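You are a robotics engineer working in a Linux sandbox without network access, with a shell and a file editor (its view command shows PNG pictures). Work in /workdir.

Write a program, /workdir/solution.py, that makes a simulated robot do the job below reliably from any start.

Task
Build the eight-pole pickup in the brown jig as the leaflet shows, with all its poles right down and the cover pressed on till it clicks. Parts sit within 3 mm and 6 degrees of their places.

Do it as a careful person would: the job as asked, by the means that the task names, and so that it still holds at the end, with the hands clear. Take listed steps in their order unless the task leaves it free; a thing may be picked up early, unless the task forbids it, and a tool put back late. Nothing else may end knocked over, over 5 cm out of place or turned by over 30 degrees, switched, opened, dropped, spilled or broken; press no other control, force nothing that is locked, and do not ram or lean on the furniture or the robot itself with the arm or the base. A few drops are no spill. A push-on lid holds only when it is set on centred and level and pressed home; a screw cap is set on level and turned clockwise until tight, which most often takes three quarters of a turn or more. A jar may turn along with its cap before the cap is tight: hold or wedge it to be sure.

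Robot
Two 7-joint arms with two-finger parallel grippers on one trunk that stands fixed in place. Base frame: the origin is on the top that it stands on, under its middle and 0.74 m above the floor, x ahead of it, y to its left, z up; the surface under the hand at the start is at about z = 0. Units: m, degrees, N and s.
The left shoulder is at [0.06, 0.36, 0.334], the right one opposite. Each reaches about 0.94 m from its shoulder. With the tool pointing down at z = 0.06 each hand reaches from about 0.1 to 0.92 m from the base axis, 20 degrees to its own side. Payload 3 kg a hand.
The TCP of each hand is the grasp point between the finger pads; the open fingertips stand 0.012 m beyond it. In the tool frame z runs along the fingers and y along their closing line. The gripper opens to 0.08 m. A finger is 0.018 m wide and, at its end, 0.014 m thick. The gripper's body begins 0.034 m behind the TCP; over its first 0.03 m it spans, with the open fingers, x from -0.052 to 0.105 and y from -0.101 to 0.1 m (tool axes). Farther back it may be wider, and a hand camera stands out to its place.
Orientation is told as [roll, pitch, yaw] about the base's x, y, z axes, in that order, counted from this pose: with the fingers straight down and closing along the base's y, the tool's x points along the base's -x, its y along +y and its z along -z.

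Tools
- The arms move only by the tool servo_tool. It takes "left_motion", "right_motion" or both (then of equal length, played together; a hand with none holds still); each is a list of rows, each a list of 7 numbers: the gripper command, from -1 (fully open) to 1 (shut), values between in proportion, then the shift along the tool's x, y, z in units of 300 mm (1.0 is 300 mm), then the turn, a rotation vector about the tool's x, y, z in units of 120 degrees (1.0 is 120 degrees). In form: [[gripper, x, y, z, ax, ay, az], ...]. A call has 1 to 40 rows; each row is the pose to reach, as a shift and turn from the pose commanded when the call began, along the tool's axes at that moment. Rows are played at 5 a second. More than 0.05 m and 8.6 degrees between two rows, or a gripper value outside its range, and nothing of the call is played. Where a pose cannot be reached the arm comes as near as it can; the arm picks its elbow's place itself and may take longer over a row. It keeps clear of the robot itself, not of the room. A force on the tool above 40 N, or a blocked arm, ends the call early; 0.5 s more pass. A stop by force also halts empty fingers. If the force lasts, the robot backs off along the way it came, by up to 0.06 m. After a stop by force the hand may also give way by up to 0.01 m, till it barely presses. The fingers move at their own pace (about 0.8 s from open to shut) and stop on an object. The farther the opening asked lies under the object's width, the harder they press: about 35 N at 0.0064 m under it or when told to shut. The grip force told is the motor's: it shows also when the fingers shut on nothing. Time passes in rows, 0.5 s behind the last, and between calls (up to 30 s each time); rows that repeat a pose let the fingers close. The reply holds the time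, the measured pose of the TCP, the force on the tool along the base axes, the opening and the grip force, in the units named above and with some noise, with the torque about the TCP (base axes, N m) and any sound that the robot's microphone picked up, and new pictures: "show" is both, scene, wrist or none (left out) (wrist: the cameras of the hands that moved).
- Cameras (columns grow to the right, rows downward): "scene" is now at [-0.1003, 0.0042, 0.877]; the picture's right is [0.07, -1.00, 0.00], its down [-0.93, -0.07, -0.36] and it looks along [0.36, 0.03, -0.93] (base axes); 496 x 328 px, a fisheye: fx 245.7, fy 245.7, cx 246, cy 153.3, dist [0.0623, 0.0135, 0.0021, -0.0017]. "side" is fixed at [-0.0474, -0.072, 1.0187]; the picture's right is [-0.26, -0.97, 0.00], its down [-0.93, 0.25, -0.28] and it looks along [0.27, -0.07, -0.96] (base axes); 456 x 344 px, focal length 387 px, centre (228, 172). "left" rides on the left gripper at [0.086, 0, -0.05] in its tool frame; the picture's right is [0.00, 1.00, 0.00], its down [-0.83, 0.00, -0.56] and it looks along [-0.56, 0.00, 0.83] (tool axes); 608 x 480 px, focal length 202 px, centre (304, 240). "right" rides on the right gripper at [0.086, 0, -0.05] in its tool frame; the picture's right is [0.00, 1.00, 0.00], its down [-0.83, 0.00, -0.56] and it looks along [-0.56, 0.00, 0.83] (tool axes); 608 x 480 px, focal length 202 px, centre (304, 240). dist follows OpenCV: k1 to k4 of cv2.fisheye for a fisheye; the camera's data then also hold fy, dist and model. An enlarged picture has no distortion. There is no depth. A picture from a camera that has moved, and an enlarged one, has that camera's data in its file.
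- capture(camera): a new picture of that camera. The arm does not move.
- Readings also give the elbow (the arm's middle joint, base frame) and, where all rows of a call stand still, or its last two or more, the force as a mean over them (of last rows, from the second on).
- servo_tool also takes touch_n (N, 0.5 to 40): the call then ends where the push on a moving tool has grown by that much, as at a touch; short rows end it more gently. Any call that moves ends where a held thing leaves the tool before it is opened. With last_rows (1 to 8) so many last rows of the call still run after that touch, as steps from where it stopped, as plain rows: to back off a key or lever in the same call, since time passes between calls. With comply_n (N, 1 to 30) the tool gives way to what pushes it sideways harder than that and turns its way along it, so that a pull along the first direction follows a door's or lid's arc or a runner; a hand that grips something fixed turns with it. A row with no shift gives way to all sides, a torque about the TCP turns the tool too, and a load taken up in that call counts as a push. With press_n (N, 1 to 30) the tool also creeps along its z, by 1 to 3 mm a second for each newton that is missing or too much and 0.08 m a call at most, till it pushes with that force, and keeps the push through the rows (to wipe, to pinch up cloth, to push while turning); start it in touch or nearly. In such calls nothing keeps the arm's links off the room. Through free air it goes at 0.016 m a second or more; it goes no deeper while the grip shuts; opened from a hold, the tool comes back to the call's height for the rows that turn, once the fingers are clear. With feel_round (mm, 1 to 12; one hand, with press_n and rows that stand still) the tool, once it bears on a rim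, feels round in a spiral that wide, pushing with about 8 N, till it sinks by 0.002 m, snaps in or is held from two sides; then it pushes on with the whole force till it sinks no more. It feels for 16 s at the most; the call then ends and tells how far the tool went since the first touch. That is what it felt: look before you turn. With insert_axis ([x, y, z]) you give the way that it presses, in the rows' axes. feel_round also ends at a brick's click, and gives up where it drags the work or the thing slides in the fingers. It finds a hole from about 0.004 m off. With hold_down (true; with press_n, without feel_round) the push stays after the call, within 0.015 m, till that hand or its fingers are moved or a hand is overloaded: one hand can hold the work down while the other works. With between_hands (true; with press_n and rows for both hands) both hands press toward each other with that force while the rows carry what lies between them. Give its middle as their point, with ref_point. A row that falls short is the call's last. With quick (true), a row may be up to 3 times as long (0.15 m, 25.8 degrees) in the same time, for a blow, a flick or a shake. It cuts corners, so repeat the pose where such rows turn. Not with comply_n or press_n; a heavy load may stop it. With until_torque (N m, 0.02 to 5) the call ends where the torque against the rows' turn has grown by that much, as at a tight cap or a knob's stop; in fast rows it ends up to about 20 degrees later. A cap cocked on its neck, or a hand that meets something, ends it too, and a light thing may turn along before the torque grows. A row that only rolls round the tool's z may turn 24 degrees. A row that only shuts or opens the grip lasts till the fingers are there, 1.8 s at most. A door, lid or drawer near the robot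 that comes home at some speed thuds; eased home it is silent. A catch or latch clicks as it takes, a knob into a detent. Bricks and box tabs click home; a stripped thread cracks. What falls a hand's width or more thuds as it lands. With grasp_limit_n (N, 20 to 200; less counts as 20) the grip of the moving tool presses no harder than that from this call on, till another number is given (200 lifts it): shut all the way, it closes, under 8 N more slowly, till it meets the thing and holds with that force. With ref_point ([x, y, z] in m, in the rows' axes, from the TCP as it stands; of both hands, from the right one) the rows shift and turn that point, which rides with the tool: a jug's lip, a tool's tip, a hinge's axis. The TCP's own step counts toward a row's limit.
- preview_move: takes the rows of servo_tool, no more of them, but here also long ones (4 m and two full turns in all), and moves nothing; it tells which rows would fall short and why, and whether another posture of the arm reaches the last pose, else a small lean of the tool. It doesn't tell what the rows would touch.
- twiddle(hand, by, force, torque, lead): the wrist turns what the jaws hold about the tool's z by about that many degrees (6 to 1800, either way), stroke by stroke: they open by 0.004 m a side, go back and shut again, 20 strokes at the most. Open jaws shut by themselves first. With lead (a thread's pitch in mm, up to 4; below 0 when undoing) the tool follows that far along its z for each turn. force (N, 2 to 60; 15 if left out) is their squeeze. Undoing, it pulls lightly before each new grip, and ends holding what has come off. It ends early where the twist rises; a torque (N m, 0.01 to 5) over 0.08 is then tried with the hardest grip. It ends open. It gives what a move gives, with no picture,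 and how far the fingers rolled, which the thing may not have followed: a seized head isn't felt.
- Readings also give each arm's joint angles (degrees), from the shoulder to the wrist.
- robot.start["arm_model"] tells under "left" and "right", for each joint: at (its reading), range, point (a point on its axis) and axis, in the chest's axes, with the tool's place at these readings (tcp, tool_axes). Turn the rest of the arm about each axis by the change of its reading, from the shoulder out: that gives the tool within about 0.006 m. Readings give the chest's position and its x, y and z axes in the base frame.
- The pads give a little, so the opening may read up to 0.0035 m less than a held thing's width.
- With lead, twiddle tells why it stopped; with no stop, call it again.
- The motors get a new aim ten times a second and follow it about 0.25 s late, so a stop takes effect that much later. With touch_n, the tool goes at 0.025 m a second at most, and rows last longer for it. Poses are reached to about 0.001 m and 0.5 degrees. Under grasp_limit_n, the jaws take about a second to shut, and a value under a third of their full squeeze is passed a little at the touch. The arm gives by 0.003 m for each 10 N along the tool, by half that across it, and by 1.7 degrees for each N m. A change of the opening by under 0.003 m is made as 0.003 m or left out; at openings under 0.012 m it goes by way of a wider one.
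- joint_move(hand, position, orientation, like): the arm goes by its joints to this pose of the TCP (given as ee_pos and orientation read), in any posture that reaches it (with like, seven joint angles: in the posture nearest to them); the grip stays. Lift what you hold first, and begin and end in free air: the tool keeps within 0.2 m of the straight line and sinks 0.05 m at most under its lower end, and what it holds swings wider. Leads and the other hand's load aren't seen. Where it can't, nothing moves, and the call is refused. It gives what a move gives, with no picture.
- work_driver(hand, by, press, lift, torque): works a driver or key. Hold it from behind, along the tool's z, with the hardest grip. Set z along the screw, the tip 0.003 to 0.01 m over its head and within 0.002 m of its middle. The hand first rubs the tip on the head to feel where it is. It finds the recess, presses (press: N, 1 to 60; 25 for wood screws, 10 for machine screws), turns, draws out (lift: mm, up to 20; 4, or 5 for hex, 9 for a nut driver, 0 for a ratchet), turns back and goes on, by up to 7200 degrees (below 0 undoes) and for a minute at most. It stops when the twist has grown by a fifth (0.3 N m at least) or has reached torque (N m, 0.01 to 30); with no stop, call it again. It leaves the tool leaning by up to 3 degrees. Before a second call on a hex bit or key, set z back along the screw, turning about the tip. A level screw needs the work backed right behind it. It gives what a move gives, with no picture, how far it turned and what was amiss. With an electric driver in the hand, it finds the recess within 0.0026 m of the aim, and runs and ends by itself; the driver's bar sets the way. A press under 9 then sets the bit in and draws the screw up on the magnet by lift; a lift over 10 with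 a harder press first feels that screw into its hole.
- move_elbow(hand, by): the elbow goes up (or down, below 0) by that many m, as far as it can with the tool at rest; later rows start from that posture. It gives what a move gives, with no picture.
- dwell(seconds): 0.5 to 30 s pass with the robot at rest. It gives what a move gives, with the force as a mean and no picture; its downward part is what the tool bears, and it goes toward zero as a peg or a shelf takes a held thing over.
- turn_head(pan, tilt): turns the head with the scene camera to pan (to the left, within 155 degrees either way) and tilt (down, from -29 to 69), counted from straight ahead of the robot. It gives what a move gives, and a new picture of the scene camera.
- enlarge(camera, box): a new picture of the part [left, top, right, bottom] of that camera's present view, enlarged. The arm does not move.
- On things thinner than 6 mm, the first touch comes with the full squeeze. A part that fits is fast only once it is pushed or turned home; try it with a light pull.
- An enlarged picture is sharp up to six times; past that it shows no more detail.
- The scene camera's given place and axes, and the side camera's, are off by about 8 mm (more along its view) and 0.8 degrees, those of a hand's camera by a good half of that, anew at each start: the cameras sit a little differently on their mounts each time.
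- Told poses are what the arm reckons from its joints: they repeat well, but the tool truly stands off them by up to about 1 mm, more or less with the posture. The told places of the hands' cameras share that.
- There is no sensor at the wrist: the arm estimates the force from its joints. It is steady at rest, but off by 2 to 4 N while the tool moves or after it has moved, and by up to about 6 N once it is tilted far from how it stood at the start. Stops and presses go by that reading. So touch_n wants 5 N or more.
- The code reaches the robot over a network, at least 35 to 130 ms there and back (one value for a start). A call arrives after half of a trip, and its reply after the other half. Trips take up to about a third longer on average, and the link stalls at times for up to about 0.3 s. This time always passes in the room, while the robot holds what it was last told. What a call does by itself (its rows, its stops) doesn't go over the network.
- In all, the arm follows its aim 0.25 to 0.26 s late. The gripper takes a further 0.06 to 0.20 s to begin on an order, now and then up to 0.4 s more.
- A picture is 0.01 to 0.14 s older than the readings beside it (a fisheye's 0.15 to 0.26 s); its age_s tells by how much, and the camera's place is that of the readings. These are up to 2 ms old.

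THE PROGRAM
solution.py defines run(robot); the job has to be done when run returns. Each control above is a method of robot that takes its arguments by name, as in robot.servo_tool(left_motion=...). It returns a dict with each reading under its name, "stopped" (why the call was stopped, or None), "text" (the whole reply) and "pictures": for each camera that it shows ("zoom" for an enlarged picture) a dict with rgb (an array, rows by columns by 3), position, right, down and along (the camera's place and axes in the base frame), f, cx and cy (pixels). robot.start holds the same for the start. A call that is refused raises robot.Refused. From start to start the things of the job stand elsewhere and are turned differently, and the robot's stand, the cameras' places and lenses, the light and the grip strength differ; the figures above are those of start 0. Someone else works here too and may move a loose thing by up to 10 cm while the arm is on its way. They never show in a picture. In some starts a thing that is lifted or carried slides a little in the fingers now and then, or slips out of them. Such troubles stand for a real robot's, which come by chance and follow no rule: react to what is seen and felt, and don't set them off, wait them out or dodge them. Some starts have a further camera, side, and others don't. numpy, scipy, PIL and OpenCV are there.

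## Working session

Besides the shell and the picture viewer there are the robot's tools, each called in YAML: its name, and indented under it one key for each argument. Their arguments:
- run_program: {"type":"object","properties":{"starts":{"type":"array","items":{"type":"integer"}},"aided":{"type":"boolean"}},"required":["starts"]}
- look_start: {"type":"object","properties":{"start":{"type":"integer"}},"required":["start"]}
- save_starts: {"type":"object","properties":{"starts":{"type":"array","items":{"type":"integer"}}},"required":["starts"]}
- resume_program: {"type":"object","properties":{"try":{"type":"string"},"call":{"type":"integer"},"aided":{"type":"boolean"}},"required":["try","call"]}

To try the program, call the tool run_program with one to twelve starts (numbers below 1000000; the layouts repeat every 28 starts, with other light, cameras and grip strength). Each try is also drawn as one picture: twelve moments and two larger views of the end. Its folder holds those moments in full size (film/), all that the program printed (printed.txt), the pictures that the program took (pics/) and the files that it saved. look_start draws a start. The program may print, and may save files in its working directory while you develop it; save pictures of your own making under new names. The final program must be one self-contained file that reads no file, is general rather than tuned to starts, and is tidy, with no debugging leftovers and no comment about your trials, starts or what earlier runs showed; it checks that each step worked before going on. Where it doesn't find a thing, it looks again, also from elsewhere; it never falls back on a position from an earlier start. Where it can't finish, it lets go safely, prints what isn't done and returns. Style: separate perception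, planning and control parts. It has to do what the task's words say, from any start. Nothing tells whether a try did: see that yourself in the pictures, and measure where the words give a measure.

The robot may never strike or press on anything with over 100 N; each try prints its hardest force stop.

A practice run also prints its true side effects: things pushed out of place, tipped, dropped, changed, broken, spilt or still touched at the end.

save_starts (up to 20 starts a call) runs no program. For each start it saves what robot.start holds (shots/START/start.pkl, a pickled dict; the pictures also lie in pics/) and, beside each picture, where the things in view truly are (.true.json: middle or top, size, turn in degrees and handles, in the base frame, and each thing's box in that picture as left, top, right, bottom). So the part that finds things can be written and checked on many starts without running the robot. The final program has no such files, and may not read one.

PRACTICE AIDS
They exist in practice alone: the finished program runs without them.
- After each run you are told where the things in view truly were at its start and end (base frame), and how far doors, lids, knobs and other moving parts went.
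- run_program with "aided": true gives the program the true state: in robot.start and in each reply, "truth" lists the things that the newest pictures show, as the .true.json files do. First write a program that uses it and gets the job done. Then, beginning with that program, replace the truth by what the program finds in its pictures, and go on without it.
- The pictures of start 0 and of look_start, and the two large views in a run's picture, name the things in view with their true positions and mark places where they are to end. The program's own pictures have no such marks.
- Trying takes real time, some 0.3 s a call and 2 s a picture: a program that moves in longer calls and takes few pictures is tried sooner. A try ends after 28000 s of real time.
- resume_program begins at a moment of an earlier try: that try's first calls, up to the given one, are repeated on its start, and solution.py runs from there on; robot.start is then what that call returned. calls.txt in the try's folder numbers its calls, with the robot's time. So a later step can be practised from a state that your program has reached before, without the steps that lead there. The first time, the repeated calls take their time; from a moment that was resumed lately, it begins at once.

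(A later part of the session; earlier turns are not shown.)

run_program:
  starts: [113,114,115,116,117,118,119,120,121,122,129,133]

```text
start 113: the program ran to its end; ended at 421 s after 352 calls; force stops 0; side effects: none; picture: runs/030_start113/film.png
truly, at the start (base frame, m): brass baseplate middle [0.159, -0.109, 0.009], turned -99.0 degrees; flat ceramic magnet middle [0.278, -0.283, 0.003], turned -4.0 degrees; wound copper coil middle [0.208, -0.312, 0.006], turned 83.0 degrees; wound copper coil middle [0.452, -0.091, 0.006], turned -78.0 degrees; steel pole piece middle [0.446, -0.021, 0.012], turned -106.0 degrees; steel pole piece middle [0.408, -0.404, 0.012], turned 10.0 degrees; steel pole piece middle [0.372, -0.166, 0.012], turned -8.0 degrees; steel pole piece middle [0.298, -0.382, 0.012], turned -10.0 degrees; steel pole piece middle [0.381, -0.195, 0.012], turned -68.0 degrees; steel pole piece middle [0.373, -0.234, 0.012], turned 77.0 degrees; cream pickup cover middle [0.329, -0.071, 0.008], turned -120.0 degrees; pickup leaflet middle [0.59, -0.14, 0.133], turned -91.0 degrees; boxed tuner set middle [0.3, -0.575, 0.017], turned -90.0 degrees; boxed pickup middle [0.225, -0.46, 0.018], turned 0.0 degrees; carton leaflet middle [0.504, -0.72, 0.133], turned -90.0 degrees; boxed knob set middle [0.3, -0.7, 0.015], turned -90.0 degrees
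truly, at the end (base frame, m): brass baseplate middle [0.325, -0.196, 0.023], turned -90.0 degrees; flat ceramic magnet middle [0.326, -0.196, 0.019], turned 89.0 degrees; wound copper coil middle [0.314, -0.196, 0.028], turned 90.0 degrees; wound copper coil middle [0.337, -0.196, 0.028], turned -91.0 degrees; steel pole piece middle [0.337, -0.224, 0.028], turned 125.0 degrees; steel pole piece middle [0.337, -0.167, 0.028], turned -137.0 degrees; steel pole piece middle [0.337, -0.205, 0.028], turned 10.0 degrees; steel pole piece middle [0.313, -0.225, 0.028], turned -8.0 degrees; steel pole piece middle [0.337, -0.186, 0.028], turned -11.0 degrees; steel pole piece middle [0.313, -0.186, 0.028], turned -68.0 degrees; steel pole piece middle [0.313, -0.206, 0.028], turned 77.0 degrees; steel pole piece middle [0.314, -0.168, 0.028], turned -16.0 degrees; cream pickup cover middle [0.325, -0.196, 0.029], turned -90.0 degrees; pickup leaflet middle [0.59, -0.14, 0.133], turned -91.0 degrees; brown shipping carton back top flap middle [0.204, -0.78, 0.011], turned to 0.0 degrees (shut 90.0, open 0.0); boxed bridge middle [0.3, -0.82, 0.014], turned -90.0 degrees
truly, parts that move: brown shipping carton left top flap turns from 90 (shut) to 0 (open) degrees: 0 at the start, 0 to 0 on the way, 0 at the end; brown shipping carton back top flap turns from 90 (shut) to 0 (open) degrees: 0 at the start, 0 to 0 on the way, 0 at the end; brown shipping carton left wall turns from 90 (shut) to 0 (open) degrees: 2 at the start, 2 to 2 on the way, 2 at the end
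[350] The pickup is built.
real 860 calls 352

start 114: the program ran to its end; ended at 921 s after 591 calls; force stops 0; side effects: none; picture: runs/030_start114/film.png
truly, at the start (base frame, m): brass baseplate middle [0.232, -0.262, 0.009], turned -135.0 degrees; flat ceramic magnet middle [0.1, -0.488, 0.003], turned 79.0 degrees; wound copper coil middle [0.204, -0.382, 0.006], turned -89.0 degrees; wound copper coil middle [0.193, -0.539, 0.006], turned 76.0 degrees; steel pole piece middle [0.244, -0.334, 0.012], turned 161.0 degrees; steel pole piece middle [0.244, -0.536, 0.012], turned 178.0 degrees; steel pole piece middle [0.323, -0.579, 0.012], turned -147.0 degrees; steel pole piece middle [0.424, -0.543, 0.012], turned -62.0 degrees; steel pole piece middle [0.256, -0.492, 0.012], turned -32.0 degrees; steel pole piece middle [0.385, -0.458, 0.012], turned -163.0 degrees; steel pole piece middle [0.411, -0.608, 0.012], turned -66.0 degrees; steel pole piece middle [0.335, -0.315, 0.012], turned 94.0 degrees; cream pickup cover middle [0.411, -0.299, 0.008], turned -75.0 degrees; hardware leaflet middle [0.614, 0.18, 0.133], turned -90.0 degrees; brown shipping carton left bottom flap middle [0.03, -0.8, 0.008], turned to 0.0 degrees (shut 90.0, open 0.0); brown shipping carton left wall middle [0.115, -0.8, 0.008], turned to 2.0 degrees (shut 90.0, open 0.0)
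truly, at the end (base frame, m): brass baseplate middle [0.324, -0.395, 0.023], turned -90.0 degrees; flat ceramic magnet middle [0.324, -0.396, 0.019], turned -90.0 degrees; wound copper coil middle [0.312, -0.395, 0.028], turned -90.0 degrees; wound copper coil middle [0.336, -0.395, 0.028], turned 90.0 degrees; steel pole piece middle [0.337, -0.386, 0.028], turned -169.0 degrees; steel pole piece middle [0.336, -0.424, 0.028], turned -169.0 degrees; steel pole piece middle [0.312, -0.404, 0.028], turned -115.0 degrees; steel pole piece middle [0.336, -0.367, 0.028], turned 57.0 degrees; steel pole piece middle [0.337, -0.405, 0.028], turned 12.0 degrees; steel pole piece middle [0.312, -0.367, 0.028], turned -132.0 degrees; steel pole piece middle [0.312, -0.423, 0.028], turned -64.0 degrees; steel pole piece middle [0.312, -0.385, 0.028], turned 65.0 degrees; cream pickup cover middle [0.324, -0.395, 0.029], turned -90.0 degrees; teal guitar body middle [0.346, 0.021, 0.035], turned -90.0 degrees; boxed tuner set middle [0.3, -0.775, 0.017], turned -90.0 degrees; brown shipping carton left top flap middle [0.2, -0.8, 0.008], turned to 0.0 degrees (shut 90.0, open 0.0)
truly, parts that move: brown shipping carton left bottom flap turns from 90 (shut) to 0 (open) degrees: 0 at the start, 0 to 0 on the way, 0 at the end; brown shipping carton left wall turns from 90 (shut) to 0 (open) degrees: 2 at the start, 2 to 2 on the way, 2 at the end; brown shipping carton front bottom flap turns from 90 (shut) to 0 (open) degrees: 0 at the start, 0 to 0 on the way, 0 at the end; brown shipping carton left top flap turns from 90 (shut) to 0 (open) degrees: 0 at the start, 0 to 0 on the way, 0 at the end; brown shipping carton front top flap turns from 90 (shut) to 0 (open) degrees: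 0 at the start, 0 to 0 on the way, 0 at the end
[174] Setback: the left arm was stopped on its way, or its load has slipped.
[277] Setback: the coil is not where it was.
[582] The pickup is built.
real 1581 calls 591

start 115: the program ran to its end; ended at 507 s after 381 calls; force stops 0; side effects: none; picture: runs/030_start115/film.png
truly, at the start (base frame, m): brass baseplate middle [0.105, -0.185, 0.009], turned -55.0 degrees; flat ceramic magnet middle [0.179, -0.207, 0.003], turned -80.0 degrees; wound copper coil middle [0.268, -0.279, 0.006], turned 99.0 degrees; wound copper coil middle [0.322, -0.483, 0.006], turned -93.0 degrees; steel pole piece middle [0.416, -0.233, 0.012], turned 81.0 degrees; steel pole piece middle [0.383, -0.336, 0.012], turned -136.0 degrees; steel pole piece middle [0.295, -0.118, 0.012], turned -170.0 degrees; steel pole piece middle [0.279, -0.361, 0.012], turned 33.0 degrees; steel pole piece middle [0.464, -0.307, 0.012], turned -112.0 degrees; steel pole piece middle [0.38, -0.24, 0.012], turned -74.0 degrees; cream pickup cover middle [0.271, -0.171, 0.008], turned -1.0 degrees; pickup leaflet middle [0.589, -0.241, 0.133], turned -93.0 degrees; hardware leaflet middle [0.614, 0.28, 0.133], turned -90.0 degrees; boxed pickup middle [0.225, -0.56, 0.018], turned 0.0 degrees; boxed tuner set middle [0.3, -0.675, 0.017], turned -90.0 degrees; teal guitar body middle [0.346, 0.121, 0.035], turned -90.0 degrees
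truly, at the end (base frame, m): brass baseplate middle [0.325, -0.296, 0.023], turned 90.0 degrees; flat ceramic magnet middle [0.325, -0.295, 0.019], turned -90.0 degrees; wound copper coil middle [0.336, -0.296, 0.028], turned 90.0 degrees; wound copper coil middle [0.313, -0.295, 0.028], turned -90.0 degrees; steel pole piece middle [0.313, -0.266, 0.028], turned 109.0 degrees; steel pole piece middle [0.337, -0.324, 0.028], turned 65.0 degrees; steel pole piece middle [0.313, -0.285, 0.028], turned -135.0 degrees; steel pole piece middle [0.336, -0.305, 0.028], turned -171.0 degrees; steel pole piece middle [0.337, -0.267, 0.028], turned 90.0 degrees; steel pole piece middle [0.313, -0.304, 0.028], turned 33.0 degrees; steel pole piece middle [0.336, -0.286, 0.028], turned -145.0 degrees; steel pole piece middle [0.312, -0.324, 0.028], turned -73.0 degrees; cream pickup cover middle [0.325, -0.296, 0.029], turned 90.0 degrees; teal guitar body middle [0.346, 0.121, 0.035], turned -90.0 degrees; pickup leaflet middle [0.589, -0.241, 0.133], turned -93.0 degrees; boxed knob set middle [0.3, -0.8, 0.015], turned -90.0 degrees
truly, parts that move: brown shipping carton left top flap turns from 90 (shut) to 0 (open) degrees: 0 at the start, 0 to 0 on the way, 0 at the end; brown shipping carton front top flap turns from 90 (shut) to 0 (open) degrees: 0 at the start, 0 to 0 on the way, 0 at the end; brown shipping carton back top flap turns from 90 (shut) to 0 (open) degrees: 0 at the start, 0 to 0 on the way, 0 at the end
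[315] Setback: the pole has to be taken in another way.
[379] The pickup is built.
real 921 calls 381

start 116: the program ran to its end; ended at 459 s after 444 calls; force stops 0; side effects: pk plate is still touched; picture: runs/030_start116/film.png
truly, at the start (base frame, m): brass baseplate middle [0.242, -0.058, 0.009], turned 90.0 degrees; flat ceramic magnet middle [0.107, -0.237, 0.003], turned 37.0 degrees; wound copper coil middle [0.082, -0.135, 0.006], turned 75.0 degrees; wound copper coil middle [0.447, -0.131, 0.006], turned -87.0 degrees; steel pole piece middle [0.403, -0.36, 0.012], turned 23.0 degrees; steel pole piece middle [0.307, -0.34, 0.012], turned 38.0 degrees; steel pole piece middle [0.379, -0.225, 0.012], turned 154.0 degrees; steel pole piece middle [0.366, -0.288, 0.012], turned -95.0 degrees; cream pickup cover middle [0.357, -0.063, 0.008], turned 115.0 degrees; carton leaflet middle [0.504, -0.72, 0.133], turned -90.0 degrees; pickup leaflet middle [0.585, -0.16, 0.133], turned -90.0 degrees; boxed tuner set middle [0.3, -0.575, 0.017], turned -90.0 degrees; boxed pickup middle [0.225, -0.46, 0.018], turned 0.0 degrees; boxed knob set middle [0.3, -0.7, 0.015], turned -90.0 degrees; brown shipping carton left top flap middle [0.2, -0.6, 0.008], turned to 0.0 degrees (shut 90.0, open 0.0); brown shipping carton front top flap middle [0.204, -0.63, 0.002], turned to 0.0 degrees (shut 90.0, open 0.0)
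truly, at the end (base frame, m): brass baseplate middle [0.213, 0.015, 0.324], turned -180.0 degrees; flat ceramic magnet middle [0.107, -0.237, 0.003], turned 37.0 degrees; wound copper coil middle [0.082, -0.135, 0.006], turned 75.0 degrees; wound copper coil middle [0.447, -0.131, 0.006], turned -87.0 degrees; steel pole piece middle [0.164, -0.098, 0.012], turned 34.0 degrees; steel pole piece middle [0.403, -0.36, 0.012], turned 23.0 degrees; steel pole piece middle [0.307, -0.34, 0.012], turned 38.0 degrees; steel pole piece middle [0.379, -0.225, 0.012], turned 154.0 degrees; steel pole piece middle [0.245, -0.273, 0.012], turned 132.0 degrees; steel pole piece middle [0.216, -0.161, 0.012], turned 177.0 degrees; steel pole piece middle [0.244, -0.211, 0.012], turned 175.0 degrees; steel pole piece middle [0.366, -0.288, 0.012], turned -95.0 degrees; cream pickup cover middle [0.357, -0.063, 0.008], turned 115.0 degrees; teal guitar body middle [0.346, 0.221, 0.035], turned -90.0 degrees; brown shipping carton back top flap middle [0.204, -0.78, 0.011], turned to 0.0 degrees (shut 90.0, open 0.0); boxed bridge middle [0.3, -0.82, 0.014], turned -90.0 degrees
truly, parts that move: brown shipping carton left top flap turns from 90 (shut) to 0 (open) degrees: 0 at the start, 0 to 0 on the way, 0 at the end; brown shipping carton front top flap turns from 90 (shut) to 0 (open) degrees: 0 at the start, 0 to 0 on the way, 0 at the end; brown shipping carton back top flap turns from 90 (shut) to 0 (open) degrees: 0 at the start, 0 to 0 on the way, 0 at the end
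[67] Setback: the baseplate has slipped.
[123] Setback: no baseplate is found where it can be taken.
[177] Setback: no baseplate is found where it can be taken.
[231] Setback: no baseplate is found where it can be taken.
[282] Setback: no baseplate is found where it can be taken.
[336] Setback: no baseplate is found where it can be taken.
[390] Setback: no baseplate is found where it can be taken.
[444] Setback: no baseplate is found where it can be taken.
[444] Not put in: baseplate, magnet, coil, coil, pole, pole, pole, pole, pole, pole, pole, pole, cover
real 1505 calls 444

start 117: the program ran to its end; ended at 408 s after 340 calls; force stops 0; side effects: none; picture: runs/030_start117/film.png
truly, at the start (base frame, m): brass baseplate middle [0.21, -0.233, 0.009], turned 63.0 degrees; flat ceramic magnet middle [0.3, -0.329, 0.003], turned -119.0 degrees; wound copper coil middle [0.2, -0.344, 0.006], turned -86.0 degrees; wound copper coil middle [0.432, -0.092, 0.006], turned -98.0 degrees; steel pole piece middle [0.469, -0.019, 0.012], turned -143.0 degrees; steel pole piece middle [0.391, -0.07, 0.012], turned -105.0 degrees; steel pole piece middle [0.463, -0.194, 0.012], turned -4.0 degrees; steel pole piece middle [0.309, -0.27, 0.012], turned 36.0 degrees; steel pole piece middle [0.421, -0.381, 0.012], turned -24.0 degrees; steel pole piece middle [0.367, -0.289, 0.012], turned 75.0 degrees; steel pole piece middle [0.37, -0.161, 0.012], turned -63.0 degrees; cream pickup cover middle [0.274, -0.056, 0.008], turned -27.0 degrees; boxed tuner set middle [0.3, -0.575, 0.017], turned -90.0 degrees; pickup leaflet middle [0.594, -0.167, 0.133], turned -89.0 degrees; carton leaflet middle [0.504, -0.72, 0.133], turned -90.0 degrees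; boxed pickup middle [0.225, -0.46, 0.018], turned 0.0 degrees
truly, at the end (base frame, m): brass baseplate middle [0.326, -0.195, 0.023], turned 90.0 degrees; flat ceramic magnet middle [0.326, -0.196, 0.019], turned -90.0 degrees; wound copper coil middle [0.338, -0.196, 0.028], turned 91.0 degrees; wound copper coil middle [0.314, -0.196, 0.028], turned -90.0 degrees; steel pole piece middle [0.337, -0.187, 0.028], turned -171.0 degrees; steel pole piece middle [0.338, -0.168, 0.028], turned -120.0 degrees; steel pole piece middle [0.313, -0.225, 0.028], turned -19.0 degrees; steel pole piece middle [0.314, -0.186, 0.028], turned 36.0 degrees; steel pole piece middle [0.338, -0.206, 0.028], turned 37.0 degrees; steel pole piece middle [0.338, -0.225, 0.028], turned -24.0 degrees; steel pole piece middle [0.313, -0.205, 0.028], turned 75.0 degrees; cream pickup cover middle [0.326, -0.195, 0.029], turned 90.0 degrees; pickup leaflet middle [0.594, -0.167, 0.133], turned -89.0 degrees; brown shipping carton back top flap middle [0.204, -0.78, 0.011], turned to 0.0 degrees (shut 90.0, open 0.0); boxed bridge middle [0.3, -0.82, 0.014], turned -90.0 degrees; boxed knob set middle [0.3, -0.7, 0.015], turned -90.0 degrees
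truly, parts that move: brown shipping carton back top flap turns from 90 (shut) to 0 (open) degrees: 0 at the start, 0 to 0 on the way, 0 at the end; brown shipping carton left top flap turns from 90 (shut) to 0 (open) degrees: 0 at the start, 0 to 0 on the way, 0 at the end
[338] The pickup is built.
real 830 calls 340

start 118: the program ran to its end; ended at 434 s after 356 calls; force stops 0; side effects: none; picture: runs/030_start118/film.png
truly, at the start (base frame, m): brass baseplate middle [0.159, -0.086, 0.009], turned -174.0 degrees; flat ceramic magnet middle [0.17, -0.178, 0.003], turned -62.0 degrees; wound copper coil middle [0.274, -0.325, 0.006], turned -19.0 degrees; wound copper coil middle [0.449, -0.083, 0.006], turned -109.0 degrees; steel pole piece middle [0.39, -0.348, 0.012], turned 167.0 degrees; steel pole piece middle [0.458, -0.359, 0.012], turned -32.0 degrees; steel pole piece middle [0.375, -0.169, 0.012], turned 34.0 degrees; steel pole piece middle [0.367, -0.3, 0.012], turned 96.0 degrees; cream pickup cover middle [0.353, -0.075, 0.008], turned -4.0 degrees; pickup leaflet middle [0.593, -0.162, 0.133], turned -90.0 degrees; carton leaflet middle [0.504, -0.72, 0.133], turned -90.0 degrees; boxed tuner set middle [0.3, -0.575, 0.017], turned -90.0 degrees; boxed pickup middle [0.225, -0.46, 0.018], turned 0.0 degrees; hardware leaflet middle [0.614, 0.38, 0.133], turned -90.0 degrees; teal guitar body middle [0.346, 0.221, 0.035], turned -90.0 degrees; boxed knob set middle [0.3, -0.7, 0.015], turned -90.0 degrees
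truly, at the end (base frame, m): brass baseplate middle [0.326, -0.196, 0.023], turned 90.0 degrees; flat ceramic magnet middle [0.326, -0.196, 0.019], turned -90.0 degrees; wound copper coil middle [0.315, -0.196, 0.028], turned -90.0 degrees; wound copper coil middle [0.337, -0.196, 0.028], turned 90.0 degrees; steel pole piece middle [0.315, -0.225, 0.028], turned 152.0 degrees; steel pole piece middle [0.338, -0.225, 0.028], turned 143.0 degrees; steel pole piece middle [0.337, -0.168, 0.028], turned 104.0 degrees; steel pole piece middle [0.337, -0.206, 0.028], turned -63.0 degrees; steel pole piece middle [0.337, -0.187, 0.028], turned 68.0 degrees; steel pole piece middle [0.314, -0.168, 0.028], turned 22.0 degrees; steel pole piece middle [0.315, -0.206, 0.028], turned 96.0 degrees; steel pole piece middle [0.315, -0.186, 0.028], turned 70.0 degrees; cream pickup cover middle [0.326, -0.196, 0.029], turned -90.0 degrees; pickup leaflet middle [0.593, -0.162, 0.133], turned -90.0 degrees; brown shipping carton back top flap middle [0.204, -0.78, 0.011], turned to 0.0 degrees (shut 90.0, open 0.0); boxed bridge middle [0.3, -0.82, 0.014], turned -90.0 degrees
truly, parts that move: brown shipping carton left top flap turns from 90 (shut) to 0 (open) degrees: 0 at the start, 0 to 0 on the way, 0 at the end; brown shipping carton front top flap turns from 90 (shut) to 0 (open) degrees: 0 at the start, 0 to 0 on the way, 0 at the end; brown shipping carton back top flap turns from 90 (shut) to 0 (open) degrees: 0 at the start, 0 to 0 on the way, 0 at the end; brown shipping carton left wall turns from 90 (shut) to 0 (open) degrees: 2 at the start, 2 to 2 on the way, 2 at the end; brown shipping carton left bottom flap turns from 90 (shut) to 0 (open) degrees: 0 at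 the start, 0 to 0 on the way, 0 at the end
[354] The pickup is built.
real 867 calls 356

start 119: the program ran to its end; ended at 543 s after 434 calls; force stops 0; side effects: none; picture: runs/030_start119/film.png
truly, at the start (base frame, m): brass baseplate middle [0.242, -0.317, 0.009], turned 42.0 degrees; flat ceramic magnet middle [0.154, -0.155, 0.003], turned -85.0 degrees; wound copper coil middle [0.21, -0.167, 0.006], turned -94.0 degrees; wound copper coil middle [0.442, -0.13, 0.006], turned -73.0 degrees; steel pole piece middle [0.358, -0.272, 0.012], turned -64.0 degrees; steel pole piece middle [0.373, -0.355, 0.012], turned 17.0 degrees; steel pole piece middle [0.372, -0.307, 0.012], turned 47.0 degrees; steel pole piece middle [0.463, -0.351, 0.012], turned -39.0 degrees; steel pole piece middle [0.454, -0.017, 0.012], turned 127.0 degrees; steel pole piece middle [0.267, -0.136, 0.012], turned -46.0 degrees; steel pole piece middle [0.375, -0.409, 0.012], turned 103.0 degrees; steel pole piece middle [0.266, -0.177, 0.012], turned -118.0 degrees; cream pickup cover middle [0.253, -0.055, 0.008], turned -15.0 degrees; pickup leaflet middle [0.594, -0.146, 0.133], turned -88.0 degrees; carton leaflet middle [0.504, -0.72, 0.133], turned -90.0 degrees; boxed tuner set middle [0.3, -0.575, 0.017], turned -90.0 degrees
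truly, at the end (base frame, m): brass baseplate middle [0.326, -0.196, 0.023], turned 90.0 degrees; flat ceramic magnet middle [0.326, -0.196, 0.019], turned -90.0 degrees; wound copper coil middle [0.314, -0.196, 0.028], turned -90.0 degrees; wound copper coil middle [0.338, -0.196, 0.028], turned -90.0 degrees; steel pole piece middle [0.314, -0.224, 0.028], turned 47.0 degrees; steel pole piece middle [0.337, -0.225, 0.028], turned -143.0 degrees; steel pole piece middle [0.314, -0.186, 0.028], turned -45.0 degrees; steel pole piece middle [0.338, -0.187, 0.028], turned 104.0 degrees; cream pickup cover middle [0.326, -0.196, 0.029], turned 90.0 degrees; pickup leaflet middle [0.594, -0.146, 0.133], turned -88.0 degrees; brown shipping carton back top flap middle [0.204, -0.78, 0.011], turned to 0.0 degrees (shut 90.0, open 0.0); boxed bridge middle [0.3, -0.82, 0.014], turned -90.0 degrees; boxed knob set middle [0.3, -0.7, 0.015], turned -90.0 degrees; brown shipping carton back wall middle [0.115, -0.78, 0.011], turned to 178.0 degrees (shut 90.0, open 0.0)
truly, parts that move: brown shipping carton back top flap turns from 90 (shut) to 0 (open) degrees: 0 at the start, 0 to 0 on the way, 0 at the end; brown shipping carton left top flap turns from 90 (shut) to 0 (open) degrees: 0 at the start, 0 to 0 on the way, 0 at the end; brown shipping carton back wall turns from 90 (shut) to 0 (open) degrees: 178 at the start, 178 to 178 on the way, 178 at the end; brown shipping carton front top flap turns from 90 (shut) to 0 (open) degrees: 0 at the start, 0 to 0 on the way, 0 at the end; brown shipping carton left wall turns from 90 (shut) to 0 (open) degrees: 2 at the start, 2 to 2 on the way, 2 at the end; brown shipping carton left bottom flap turns from 90 (shut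) to 0 (open) degrees: 0 at the start, 0 to 0 on the way, 0 at the end
[294] Setback: the pole has slipped.
[432] The pickup is built.
real 1001 calls 434

start 120: the program ran to its end; ended at 420 s after 358 calls; force stops 0; side effects: none; picture: runs/030_start120/film.png
truly, at the start (base frame, m): brass baseplate middle [0.111, -0.163, 0.009], turned 62.0 degrees; flat ceramic magnet middle [0.142, -0.267, 0.003], turned 73.0 degrees; wound copper coil middle [0.216, -0.273, 0.006], turned -136.0 degrees; wound copper coil middle [0.326, -0.366, 0.006], turned -150.0 degrees; steel pole piece middle [0.445, -0.029, 0.012], turned 164.0 degrees; steel pole piece middle [0.419, -0.096, 0.012], turned -2.0 degrees; steel pole piece middle [0.284, -0.273, 0.012], turned -159.0 degrees; steel pole piece middle [0.401, -0.152, 0.012], turned -73.0 degrees; steel pole piece middle [0.269, -0.199, 0.012], turned 39.0 degrees; steel pole piece middle [0.408, -0.125, 0.012], turned -96.0 degrees; cream pickup cover middle [0.336, -0.061, 0.008], turned -4.0 degrees; pickup leaflet middle [0.581, -0.196, 0.133], turned -89.0 degrees; carton leaflet middle [0.504, -0.72, 0.133], turned -90.0 degrees; boxed tuner set middle [0.3, -0.575, 0.017], turned -90.0 degrees; boxed pickup middle [0.225, -0.46, 0.018], turned 0.0 degrees; teal guitar body middle [0.346, 0.221, 0.035], turned -90.0 degrees
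truly, at the end (base frame, m): brass baseplate middle [0.325, -0.196, 0.023], turned 90.0 degrees; flat ceramic magnet middle [0.326, -0.196, 0.019], turned 90.0 degrees; wound copper coil middle [0.313, -0.195, 0.028], turned -90.0 degrees; wound copper coil middle [0.337, -0.195, 0.028], turned -90.0 degrees; steel pole piece middle [0.337, -0.205, 0.028], turned 136.0 degrees; steel pole piece middle [0.337, -0.224, 0.028], turned -13.0 degrees; steel pole piece middle [0.337, -0.167, 0.028], turned -16.0 degrees; steel pole piece middle [0.314, -0.205, 0.028], turned -159.0 degrees; steel pole piece middle [0.313, -0.186, 0.028], turned -73.0 degrees; steel pole piece middle [0.313, -0.167, 0.028], turned 38.0 degrees; steel pole piece middle [0.337, -0.186, 0.028], turned -136.0 degrees; steel pole piece middle [0.313, -0.224, 0.028], turned -111.0 degrees; cream pickup cover middle [0.325, -0.196, 0.029], turned -90.0 degrees; pickup leaflet middle [0.581, -0.196, 0.133], turned -89.0 degrees; brown shipping carton back top flap middle [0.204, -0.78, 0.011], turned to 0.0 degrees (shut 90.0, open 0.0); boxed bridge middle [0.3, -0.82, 0.014], turned -90.0 degrees
truly, parts that move: brown shipping carton left top flap turns from 90 (shut) to 0 (open) degrees: 0 at the start, 0 to 0 on the way, 0 at the end; brown shipping carton back top flap turns from 90 (shut) to 0 (open) degrees: 0 at the start, 0 to 0 on the way, 0 at the end; brown shipping carton left wall turns from 90 (shut) to 0 (open) degrees: 2 at the start, 2 to 2 on the way, 2 at the end
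[94] Setback: the magnet is held so that it cannot be set in.
[184] Setback: the pole has to be taken in another way.
[188] Setback: the pole has to be taken in another way.
[210] Setback: the pole has to be taken in another way.
[356] The pickup is built.
real 834 calls 358

start 121: the program ran to its end; ended at 383 s after 331 calls; force stops 0; side effects: none; picture: runs/030_start121/film.png
truly, at the start (base frame, m): brass baseplate middle [0.104, -0.187, 0.009], turned -92.0 degrees; flat ceramic magnet middle [0.334, -0.35, 0.003], turned 33.0 degrees; wound copper coil middle [0.231, -0.359, 0.006], turned -59.0 degrees; wound copper coil middle [0.45, -0.106, 0.006], turned -82.0 degrees; steel pole piece middle [0.332, -0.278, 0.012], turned -24.0 degrees; steel pole piece middle [0.279, -0.218, 0.012], turned 146.0 degrees; steel pole piece middle [0.385, -0.211, 0.012], turned -128.0 degrees; steel pole piece middle [0.386, -0.159, 0.012], turned 89.0 degrees; cream pickup cover middle [0.364, -0.074, 0.008], turned 42.0 degrees; pickup leaflet middle [0.592, -0.242, 0.133], turned -91.0 degrees; carton leaflet middle [0.504, -0.72, 0.133], turned -90.0 degrees; boxed tuner set middle [0.3, -0.575, 0.017], turned -90.0 degrees; boxed pickup middle [0.225, -0.46, 0.018], turned 0.0 degrees; hardware leaflet middle [0.614, 0.38, 0.133], turned -90.0 degrees; boxed knob set middle [0.3, -0.7, 0.015], turned -90.0 degrees; brown shipping carton left top flap middle [0.2, -0.6, 0.008], turned to 0.0 degrees (shut 90.0, open 0.0)
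truly, at the end (base frame, m): brass baseplate middle [0.326, -0.196, 0.023], turned -90.0 degrees; flat ceramic magnet middle [0.326, -0.196, 0.019], turned 90.0 degrees; wound copper coil middle [0.314, -0.196, 0.028], turned -90.0 degrees; wound copper coil middle [0.338, -0.196, 0.028], turned -90.0 degrees; steel pole piece middle [0.314, -0.225, 0.028], turned -24.0 degrees; steel pole piece middle [0.314, -0.187, 0.028], turned 151.0 degrees; steel pole piece middle [0.313, -0.168, 0.028], turned -125.0 degrees; steel pole piece middle [0.337, -0.205, 0.028], turned 16.0 degrees; steel pole piece middle [0.338, -0.187, 0.028], turned 68.0 degrees; steel pole piece middle [0.313, -0.206, 0.028], turned 89.0 degrees; steel pole piece middle [0.338, -0.167, 0.028], turned -4.0 degrees; steel pole piece middle [0.337, -0.225, 0.028], turned 59.0 degrees; cream pickup cover middle [0.326, -0.196, 0.029], turned 90.0 degrees; pickup leaflet middle [0.592, -0.242, 0.133], turned -91.0 degrees; brown shipping carton back top flap middle [0.204, -0.78, 0.011], turned to 0.0 degrees (shut 90.0, open 0.0); boxed bridge middle [0.3, -0.82, 0.014], turned -90.0 degrees
truly, parts that move: brown shipping carton left top flap turns from 90 (shut) to 0 (open) degrees: 0 at the start, 0 to 0 on the way, 0 at the end; brown shipping carton front top flap turns from 90 (shut) to 0 (open) degrees: 0 at the start, 0 to 0 on the way, 0 at the end; brown shipping carton back top flap turns from 90 (shut) to 0 (open) degrees: 0 at the start, 0 to 0 on the way, 0 at the end; brown shipping carton left wall turns from 90 (shut) to 0 (open) degrees: 2 at the start, 2 to 2 on the way, 2 at the end; brown shipping carton left bottom flap turns from 90 (shut) to 0 (open) degrees: 0 at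 the start, 0 to 0 on the way, 0 at the end
[329] The pickup is built.
real 803 calls 331

start 122: the program ran to its end; ended at 495 s after 418 calls; force stops 0; side effects: none; picture: runs/030_start122/film.png
truly, at the start (base frame, m): brass baseplate middle [0.19, -0.087, 0.009], turned 85.0 degrees; flat ceramic magnet middle [0.253, -0.306, 0.003], turned -5.0 degrees; wound copper coil middle [0.187, -0.239, 0.006], turned -148.0 degrees; wound copper coil middle [0.431, -0.106, 0.006], turned -87.0 degrees; steel pole piece middle [0.37, -0.175, 0.012], turned -10.0 degrees; steel pole piece middle [0.376, -0.413, 0.012], turned -69.0 degrees; steel pole piece middle [0.269, -0.222, 0.012], turned -77.0 degrees; steel pole piece middle [0.262, -0.41, 0.012], turned 33.0 degrees; steel pole piece middle [0.259, -0.111, 0.012], turned -44.0 degrees; steel pole piece middle [0.261, -0.364, 0.012], turned 5.0 degrees; cream pickup cover middle [0.352, -0.067, 0.008], turned -1.0 degrees; pickup leaflet middle [0.587, -0.134, 0.133], turned -90.0 degrees; carton leaflet middle [0.504, -0.72, 0.133], turned -90.0 degrees; boxed tuner set middle [0.3, -0.575, 0.017], turned -90.0 degrees; boxed pickup middle [0.225, -0.46, 0.018], turned 0.0 degrees; teal guitar body middle [0.346, 0.221, 0.035], turned -90.0 degrees
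truly, at the end (base frame, m): brass baseplate middle [0.325, -0.196, 0.023], turned 90.0 degrees; flat ceramic magnet middle [0.325, -0.196, 0.019], turned 90.0 degrees; wound copper coil middle [0.313, -0.196, 0.028], turned -90.0 degrees; wound copper coil middle [0.337, -0.196, 0.028], turned -90.0 degrees; steel pole piece middle [0.313, -0.168, 0.028], turned -9.0 degrees; steel pole piece middle [0.337, -0.187, 0.028], turned -69.0 degrees; steel pole piece middle [0.337, -0.168, 0.028], turned -52.0 degrees; steel pole piece middle [0.313, -0.187, 0.028], turned -78.0 degrees; steel pole piece middle [0.337, -0.225, 0.028], turned 176.0 degrees; steel pole piece middle [0.337, -0.206, 0.028], turned 46.0 degrees; steel pole piece middle [0.313, -0.206, 0.028], turned -44.0 degrees; steel pole piece middle [0.313, -0.225, 0.028], turned 7.0 degrees; cream pickup cover middle [0.325, -0.196, 0.029], turned 90.0 degrees; pickup leaflet middle [0.587, -0.134, 0.133], turned -90.0 degrees; brown shipping carton back top flap middle [0.204, -0.78, 0.011], turned to 0.0 degrees (shut 90.0, open 0.0); boxed bridge middle [0.3, -0.82, 0.014], turned -90.0 degrees
truly, parts that move: brown shipping carton left top flap turns from 90 (shut) to 0 (open) degrees: 0 at the start, 0 to 0 on the way, 0 at the end; brown shipping carton front top flap turns from 90 (shut) to 0 (open) degrees: 0 at the start, 0 to 0 on the way, 0 at the end; brown shipping carton left wall turns from 90 (shut) to 0 (open) degrees: 2 at the start, 2 to 2 on the way, 2 at the end; brown shipping carton back top flap turns from 90 (shut) to 0 (open) degrees: 0 at the start, 0 to 0 on the way, 0 at the end; brown shipping carton back wall turns from 90 (shut) to 0 (open) degrees: 178 at the start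, 178 to 178 on the way, 178 at the end; brown shipping carton left bottom flap turns from 90 (shut) to 0 (open) degrees: 0 at the start, 0 to 0 on the way, 0 at the end
[95] Setback: the coil is not where it was.
[416] The pickup is built.
real 1027 calls 418

start 129: the program ran to its end; ended at 474 s after 371 calls; force stops 0; side effects: none; picture: runs/030_start129/film.png
truly, at the start (base frame, m): brass baseplate middle [0.237, -0.213, 0.009], turned 54.0 degrees; flat ceramic magnet middle [0.193, -0.381, 0.003], turned -49.0 degrees; wound copper coil middle [0.125, -0.156, 0.006], turned 109.0 degrees; wound copper coil middle [0.438, -0.143, 0.006], turned -124.0 degrees; steel pole piece middle [0.364, -0.296, 0.012], turned -16.0 degrees; steel pole piece middle [0.256, -0.291, 0.012], turned -104.0 degrees; steel pole piece middle [0.381, -0.141, 0.012], turned 31.0 degrees; steel pole piece middle [0.371, -0.214, 0.012], turned 123.0 degrees; steel pole piece middle [0.303, -0.369, 0.012], turned 164.0 degrees; steel pole piece middle [0.372, -0.25, 0.012], turned -27.0 degrees; steel pole piece middle [0.236, -0.098, 0.012], turned -97.0 degrees; steel pole piece middle [0.311, -0.301, 0.012], turned -129.0 degrees; cream pickup cover middle [0.294, -0.033, 0.008], turned 0.0 degrees; pickup leaflet middle [0.588, -0.145, 0.133], turned -91.0 degrees; boxed tuner set middle [0.3, -0.575, 0.017], turned -90.0 degrees; boxed pickup middle [0.225, -0.46, 0.018], turned 0.0 degrees
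truly, at the end (base frame, m): brass baseplate middle [0.326, -0.195, 0.023], turned 90.0 degrees; flat ceramic magnet middle [0.325, -0.196, 0.019], turned 90.0 degrees; wound copper coil middle [0.314, -0.195, 0.028], turned 89.0 degrees; wound copper coil middle [0.337, -0.195, 0.028], turned -90.0 degrees; steel pole piece middle [0.338, -0.166, 0.028], turned -15.0 degrees; steel pole piece middle [0.338, -0.204, 0.028], turned -89.0 degrees; steel pole piece middle [0.313, -0.186, 0.028], turned 15.0 degrees; steel pole piece middle [0.314, -0.167, 0.028], turned 122.0 degrees; steel pole piece middle [0.338, -0.223, 0.028], turned 179.0 degrees; steel pole piece middle [0.313, -0.205, 0.028], turned -27.0 degrees; steel pole piece middle [0.338, -0.185, 0.028], turned -97.0 degrees; steel pole piece middle [0.314, -0.224, 0.028], turned -126.0 degrees; cream pickup cover middle [0.326, -0.195, 0.029], turned 89.0 degrees; pickup leaflet middle [0.588, -0.145, 0.133], turned -91.0 degrees; brown shipping carton back top flap middle [0.204, -0.78, 0.011], turned to 0.0 degrees (shut 90.0, open 0.0); boxed bridge middle [0.3, -0.82, 0.014], turned -90.0 degrees
truly, parts that move: brown shipping carton left top flap turns from 90 (shut) to 0 (open) degrees: 0 at the start, 0 to 0 on the way, 0 at the end; brown shipping carton back top flap turns from 90 (shut) to 0 (open) degrees: 0 at the start, 0 to 0 on the way, 0 at the end
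[369] The pickup is built.
real 903 calls 371

start 133: the program ran to its end; ended at 568 s after 398 calls; force stops 0; side effects: none; picture: runs/030_start133/film.png
truly, at the start (base frame, m): brass baseplate middle [0.138, -0.127, 0.009], turned -91.0 degrees; flat ceramic magnet middle [0.339, -0.431, 0.003], turned -58.0 degrees; wound copper coil middle [0.218, -0.38, 0.006], turned -121.0 degrees; wound copper coil middle [0.438, -0.207, 0.006], turned -99.0 degrees; steel pole piece middle [0.188, -0.263, 0.012], turned -172.0 degrees; steel pole piece middle [0.406, -0.51, 0.012], turned 34.0 degrees; steel pole piece middle [0.28, -0.428, 0.012], turned 92.0 degrees; steel pole piece middle [0.347, -0.376, 0.012], turned 108.0 degrees; steel pole piece middle [0.187, -0.496, 0.012], turned 78.0 degrees; steel pole piece middle [0.277, -0.459, 0.012], turned 127.0 degrees; steel pole piece middle [0.27, -0.497, 0.012], turned 180.0 degrees; steel pole piece middle [0.117, -0.25, 0.012], turned -174.0 degrees; cream pickup cover middle [0.236, -0.189, 0.008], turned 4.0 degrees; pickup leaflet middle [0.579, -0.25, 0.133], turned -90.0 degrees; teal guitar body middle [0.346, 0.121, 0.035], turned -90.0 degrees; boxed pickup middle [0.225, -0.56, 0.018], turned 0.0 degrees
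truly, at the end (base frame, m): brass baseplate middle [0.325, -0.296, 0.023], turned -90.0 degrees; flat ceramic magnet middle [0.325, -0.296, 0.019], turned -90.0 degrees; wound copper coil middle [0.337, -0.297, 0.028], turned -90.0 degrees; wound copper coil middle [0.313, -0.296, 0.028], turned -90.0 degrees; steel pole piece middle [0.313, -0.287, 0.028], turned -157.0 degrees; steel pole piece middle [0.337, -0.325, 0.028], turned 7.0 degrees; steel pole piece middle [0.313, -0.305, 0.028], turned 106.0 degrees; steel pole piece middle [0.312, -0.267, 0.028], turned 108.0 degrees; steel pole piece middle [0.336, -0.287, 0.028], turned 93.0 degrees; steel pole piece middle [0.313, -0.324, 0.028], turned 141.0 degrees; steel pole piece middle [0.337, -0.306, 0.028], turned 179.0 degrees; steel pole piece middle [0.337, -0.268, 0.028], turned -174.0 degrees; cream pickup cover middle [0.325, -0.296, 0.029], turned 90.0 degrees; teal guitar body middle [0.346, 0.121, 0.035], turned -90.0 degrees; pickup leaflet middle [0.579, -0.25, 0.133], turned -90.0 degrees; boxed knob set middle [0.3, -0.8, 0.015], turned -90.0 degrees
truly, parts that move: brown shipping carton left top flap turns from 90 (shut) to 0 (open) degrees: 0 at the start, 0 to 0 on the way, 0 at the end; brown shipping carton left wall turns from 90 (shut) to 0 (open) degrees: 2 at the start, 2 to 2 on the way, 2 at the end
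[396] The pickup is built.
real 1094 calls 398
```

```bash
cd /workdir && sed -n 15,75p runs/030_start116/trace.txt | cut -c1-260
```

```text
[31] cal left True [-0.68  2.46 -5.12  0.1  -0.18  0.15]
[39]    l jump t=32 [250. -40. 330.   0.  12.   0.] True q [ 59. -14.   2. 134.  12.  67.  55.] dq 1 w 79.6 
[46] SURVEY True (324.01,-194.77,0.00) yaw 89.97 tilt [0. 0.] [('cover', 356.0, -63.0, 8.0, 0.65), ('baseplate', 241.0, -58.0, 9.0, 0.68), ('coil', 446.0, -130.0, 6.0, 0.6), ('magnet', 106.0, -236.0, 3.0, 0.55), ('pole', 244.0, -273.0, 12.0, 0.64), ('pole', 40
[46] MOVE baseplate ('left', 'baseplate', 'seat', 0.4, '[241. -58.  14. -90.  -0.   0.]', np.float64(57.6), '[ 324. -195.   28.  -90.   -0.    0.]')
[48]    l follow t=66 [241.4 -58.   51.6 -90.6   0.   -0.2] err [0.16 0.44 0.1 ] F [-0.9 -0.5  0.8] w 57.6    
[48]    arrived q [ 60.  19.   5. 145.  -5.  16. -20.] planned [ 68.  26.  -1. 143.   2.  11. -25.] clear [82.]
[49]   sighting baseplate sup 0.70 n 373 moved [-0.09  0.68 -0.1   0.    0.   -0.04] f 637
[50]    l follow t=68 [242.1 -57.8  34.  -90.5   0.   -0.2] err [0.18 0.47 0.5 ] F [-2.5 -1.9  0.9] w 57.6    
[51]    l follow t=70 [242.4 -58.4  13.6 -90.5   0.   -0.2] err [ 0.48 -0.13  0.1 ] F [-2.1 -0.7  3.3] w 57.6 {'touch_n': 8.0}   
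[52]    l follow t=72 [242.4 -58.5  13.7 -90.5  -0.   -0.3] err [ 0.43 -0.22  0.19] F [-2.  -0.6  3.4] w 46.5    
[53]   fit baseplate sup 0.65 n 343 moved [ 0.21 -0.04  0.19  0.07 -0.05  0.08] f 541
[54]    l follow t=74 [241.8 -57.8  54.  -90.5   0.   -0.2] err [-0.19  0.48  0.24] F [-1.6  0.8 -1.5] w 46.5    
[56]    l follow t=76 [ 324.4 -194.8   54.1  -90.     0.1    0.1] err [ 0.39 -0.03  0.33] F [-0.2  1.1  0.2] w 46.0    
[56]    arrived q [ 59.  36.   6. 112.  -6.  32. -21.] planned [ 64.  39.   1. 111.  -1.  30. -25.] clear [109.]
[57]   sighting jig sup 0.44 n 276 moved [-0.45 -0.82  0.18  0.    0.   -0.18] f 444
[58]   fit baseplate sup 0.62 n 343 moved [ 0.37 -0.05 -3.99 -0.09  0.5  -0.09] f 460
[59]    l follow t=78 [ 325.4 -193.8   37.4  -90.1   -0.5    0.1] err [0.48 0.41 0.19] F [-1.  -0.3  4.3] w 13.7  NO stopped in row 4 (left hand): the held thing left the tool; the commanded pose is now the measured one 
[60]    l follow t=79 [ 324.3 -194.2   37.2  -90.1   -0.5    0.1] err [-0.62  0.01 -0.01] F [ 0.  -1.   1.6] w 0.0    
[61]    l follow t=81 [ 324.5 -194.5   36.7  -90.1   -0.5    0.1] err [-0.42 -0.29 -0.51] F [-0.1 -0.7  1.4] w 0.0    
[62]    l follow t=82 [ 324.6 -194.4   36.9  -90.1   -0.5    0.1] err [-0.32 -0.19 -0.31] F [0.7 0.1 0.4] w 0.0    
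[63]    l follow t=83 [ 324.6 -194.3   28.7  -90.1   -0.5    0.1] err [-0.32 -0.09  0.84] F [-1.5 -0.3  3. ] w 0.0 {'touch_n': 6.0} NO stopped in row 4 (left hand): the force on the tool changed by as much as was asked; the commanded pose now li 
[63] ENTER baseplate True lift 0.0 off [-0.32 -0.09 -3.16]
[64]    l follow t=85 [ 324.7 -194.3   28.7  -90.1   -0.5    0.1] err [0.1 0.  0. ] F [-1.5 -0.3  2.8] w 0.0    
[65]    l follow t=92 [ 324.6 -194.3   28.7  -90.1   -0.5    0. ] err [0. 0. 0.] F [-1.3 -0.3  2.6] w 11.3    
[66]    l follow t=94 [ 324.4 -194.    51.4  -90.1   -0.6    0.1] err [-0.16  0.3  -0.22] F [-0.8 -1.  -0.9] w 11.3    
[67]    l follow t=97 [ 324.1 -195.1   76.6  -90.1   -0.7    0.1] err [-0.3 -1.1  0.2] F [-0.7 -0.7  2.4] w 11.3    
[67] !! Setback: the baseplate has slipped.
[69]    l follow t=101 [ 279.8 -100.7  330.7    0.1   -0.     0.2] err [-0.2 -0.7  0.7] F [-0.8 -1.2 -0.1] w 11.3    
[70]    l jump t=105 [454. 444. 426.   0.  -1.   0.] True q [-12. -29.  -0. 134.  -0.  74. -12.] dq 0 w 11.3 
[71]    r jump t=108 [ 350. -500.  330.    0.   15.    0.] True q [-23. -32.   0. 148.  -6.  78. -21.] dq 1 w 80.0 
[72]    r jump t=109 [ 340. -505.  330.    0.   26.   -0.] True q [-27. -26.   5. 143.  -8.  87. -21.] dq 0 w 80.0 
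[83]    r jump t=113 [ 260. -325.  330.   -0.   18.   -0.] True q [  7. -54.   1. 161.   3.  91.   7.] dq 0 w 80.0 
[97]    r jump t=117 [ 226. -781.  439.  -45.    0.    0.] True q [  9. -46. -56. 121. -36.  89.   8.] dq 2 w 80.0 
[98]    l jump t=120 [ 280. -100.  331.    0.   -0.    0.] True q [ 46.  -6.  18. 126.   2.  60.  63.] dq 3 w 11.3 
[99]    l jump t=122 [ 330. -165.  331.    0.   26.    0.] True q [32. 18. 27. 97. 14. 81. 55.] dq 0 w 11.3 
[113]    l jump t=127 [210.  15. 330.   0.  12.   0.] True q [ 65. -27.  -3. 145.  10.  67.  58.] dq 3 w 11.3 
[123] SURVEY True (324.82,-195.38,0.00) yaw 89.79 tilt [0. 0.] [('coil', 82.0, -135.0, 6.0, 0.53), ('coil', 447.0, -131.0, 6.0, 0.5), ('magnet', 107.0, -237.0, 3.0, 0.64), ('pole', 403.0, -360.0, 12.0, 0.68), ('pole', 307.0, -341.0, 12.0, 0.61), ('pole', 244.0
[123] MOVE baseplate None
[123] !! Setback: no baseplate is found where it can be taken.
[124]    l jump t=160 [453. 444. 426.  -0.  -1.   0.] True q [-11. -29.  -1. 134.  -0.  74. -12.] dq 1 w 11.3 
[125]    r jump t=163 [ 350. -500.  330.    0.   15.   -0.] True q [-23. -32.   0. 148.  -6.  78. -21.] dq 1 w 80.0 
[126]    r jump t=164 [ 350. -590.  330.    0.   26.   -0.] True q [-39. -17.   7. 135. -12.  84. -29.] dq 0 w 80.0 
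[137]    r jump t=168 [ 270. -410.  330.   -0.   18.   -0.] True q [ -9. -52.  -1. 160.  -4.  90.  -9.] dq 0 w 80.0 
[151]    r jump t=172 [ 226. -782.  439.  -45.    0.    0.] True q [  9. -45. -57. 121. -36.  89.   8.] dq 2 w 80.0 
[152]    l jump t=174 [ 279. -101.  330.    0.   -0.    0.] True q [ 47.  -6.  17. 126.   2.  60.  63.] dq 2 w 11.3 
[153]    l jump t=177 [ 340. -250.  330.    0.   26.    0.] True q [59. 32. -1. 73. 22. 89. 55.] dq 2 w 11.3 
[167]    l jump t=182 [220. -70. 330.  -0.  12.  -0.] True q [ 78. -13. -12. 132.   9.  65.  62.] dq 4 w 11.3 
[177] SURVEY True (324.82,-195.38,0.00) yaw 89.79 tilt [0. 0.] [('cover', 357.0, -63.0, 8.0, 0.51), ('coil', 82.0, -135.0, 6.0, 0.52), ('coil', 447.0, -131.0, 6.0, 0.51), ('magnet', 107.0, -237.0, 3.0, 0.7), ('pole', 245.0, -273.0, 12.0, 0.65), ('pole', 164.0,
[177] MOVE baseplate None
[177] !! Setback: no baseplate is found where it can be taken.
[178]    l jump t=217 [454. 444. 425.   0.  -1.   0.] True q [-12. -29.  -0. 134.  -0.  74. -12.] dq 0 w 11.3 
[179]    r jump t=219 [ 350. -500.  330.    0.   15.   -0.] True q [-23. -32.   1. 148.  -6.  78. -21.] dq 1 w 80.0 
[180]    r jump t=221 [ 380. -561.  330.    0.   26.   -0.] True q [-35. -15.   8. 133. -10.  85. -25.] dq 2 w 80.0 
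[191]    r jump t=225 [ 300. -380.  330.    0.   18.   -0.] True q [ -6. -46.   2. 156.  -0.  87.  -5.] dq 0 w 80.0 
[205]    r jump t=228 [ 226. -781.  439.  -46.    0.    0.] True q [  8. -46. -56. 121. -36.  89.   8.] dq 2 w 80.0 
[206]    l jump t=231 [ 279. -100.  330.    0.   -0.   -0.] True q [ 46.  -6.  18. 126.   2.  60.  63.] dq 3 w 11.3 
[207]    l jump t=234 [ 370. -220.  330.   -0.   26.    0.] True q [46. 30. 14. 76. 15. 88. 56.] dq 2 w 11.3 
[221]    l jump t=238 [250. -40. 331.   0.  12.   0.] True q [ 58. -14.   3. 134.  12.  67.  55.] dq 0 w 11.3 
[231] SURVEY True (324.82,-195.38,0.00) yaw 89.79 tilt [0. 0.] [('cover', 357.0, -63.0, 8.0, 0.55), ('coil', 82.0, -135.0, 6.0, 0.55), ('coil', 447.0, -131.0, 6.0, 0.45), ('magnet', 107.0, -237.0, 3.0, 0.69), ('pole', 245.0, -273.0, 12.0, 0.72), ('pole', 403.0
[231] MOVE baseplate None
[231] !! Setback: no baseplate is found where it can be taken.
```

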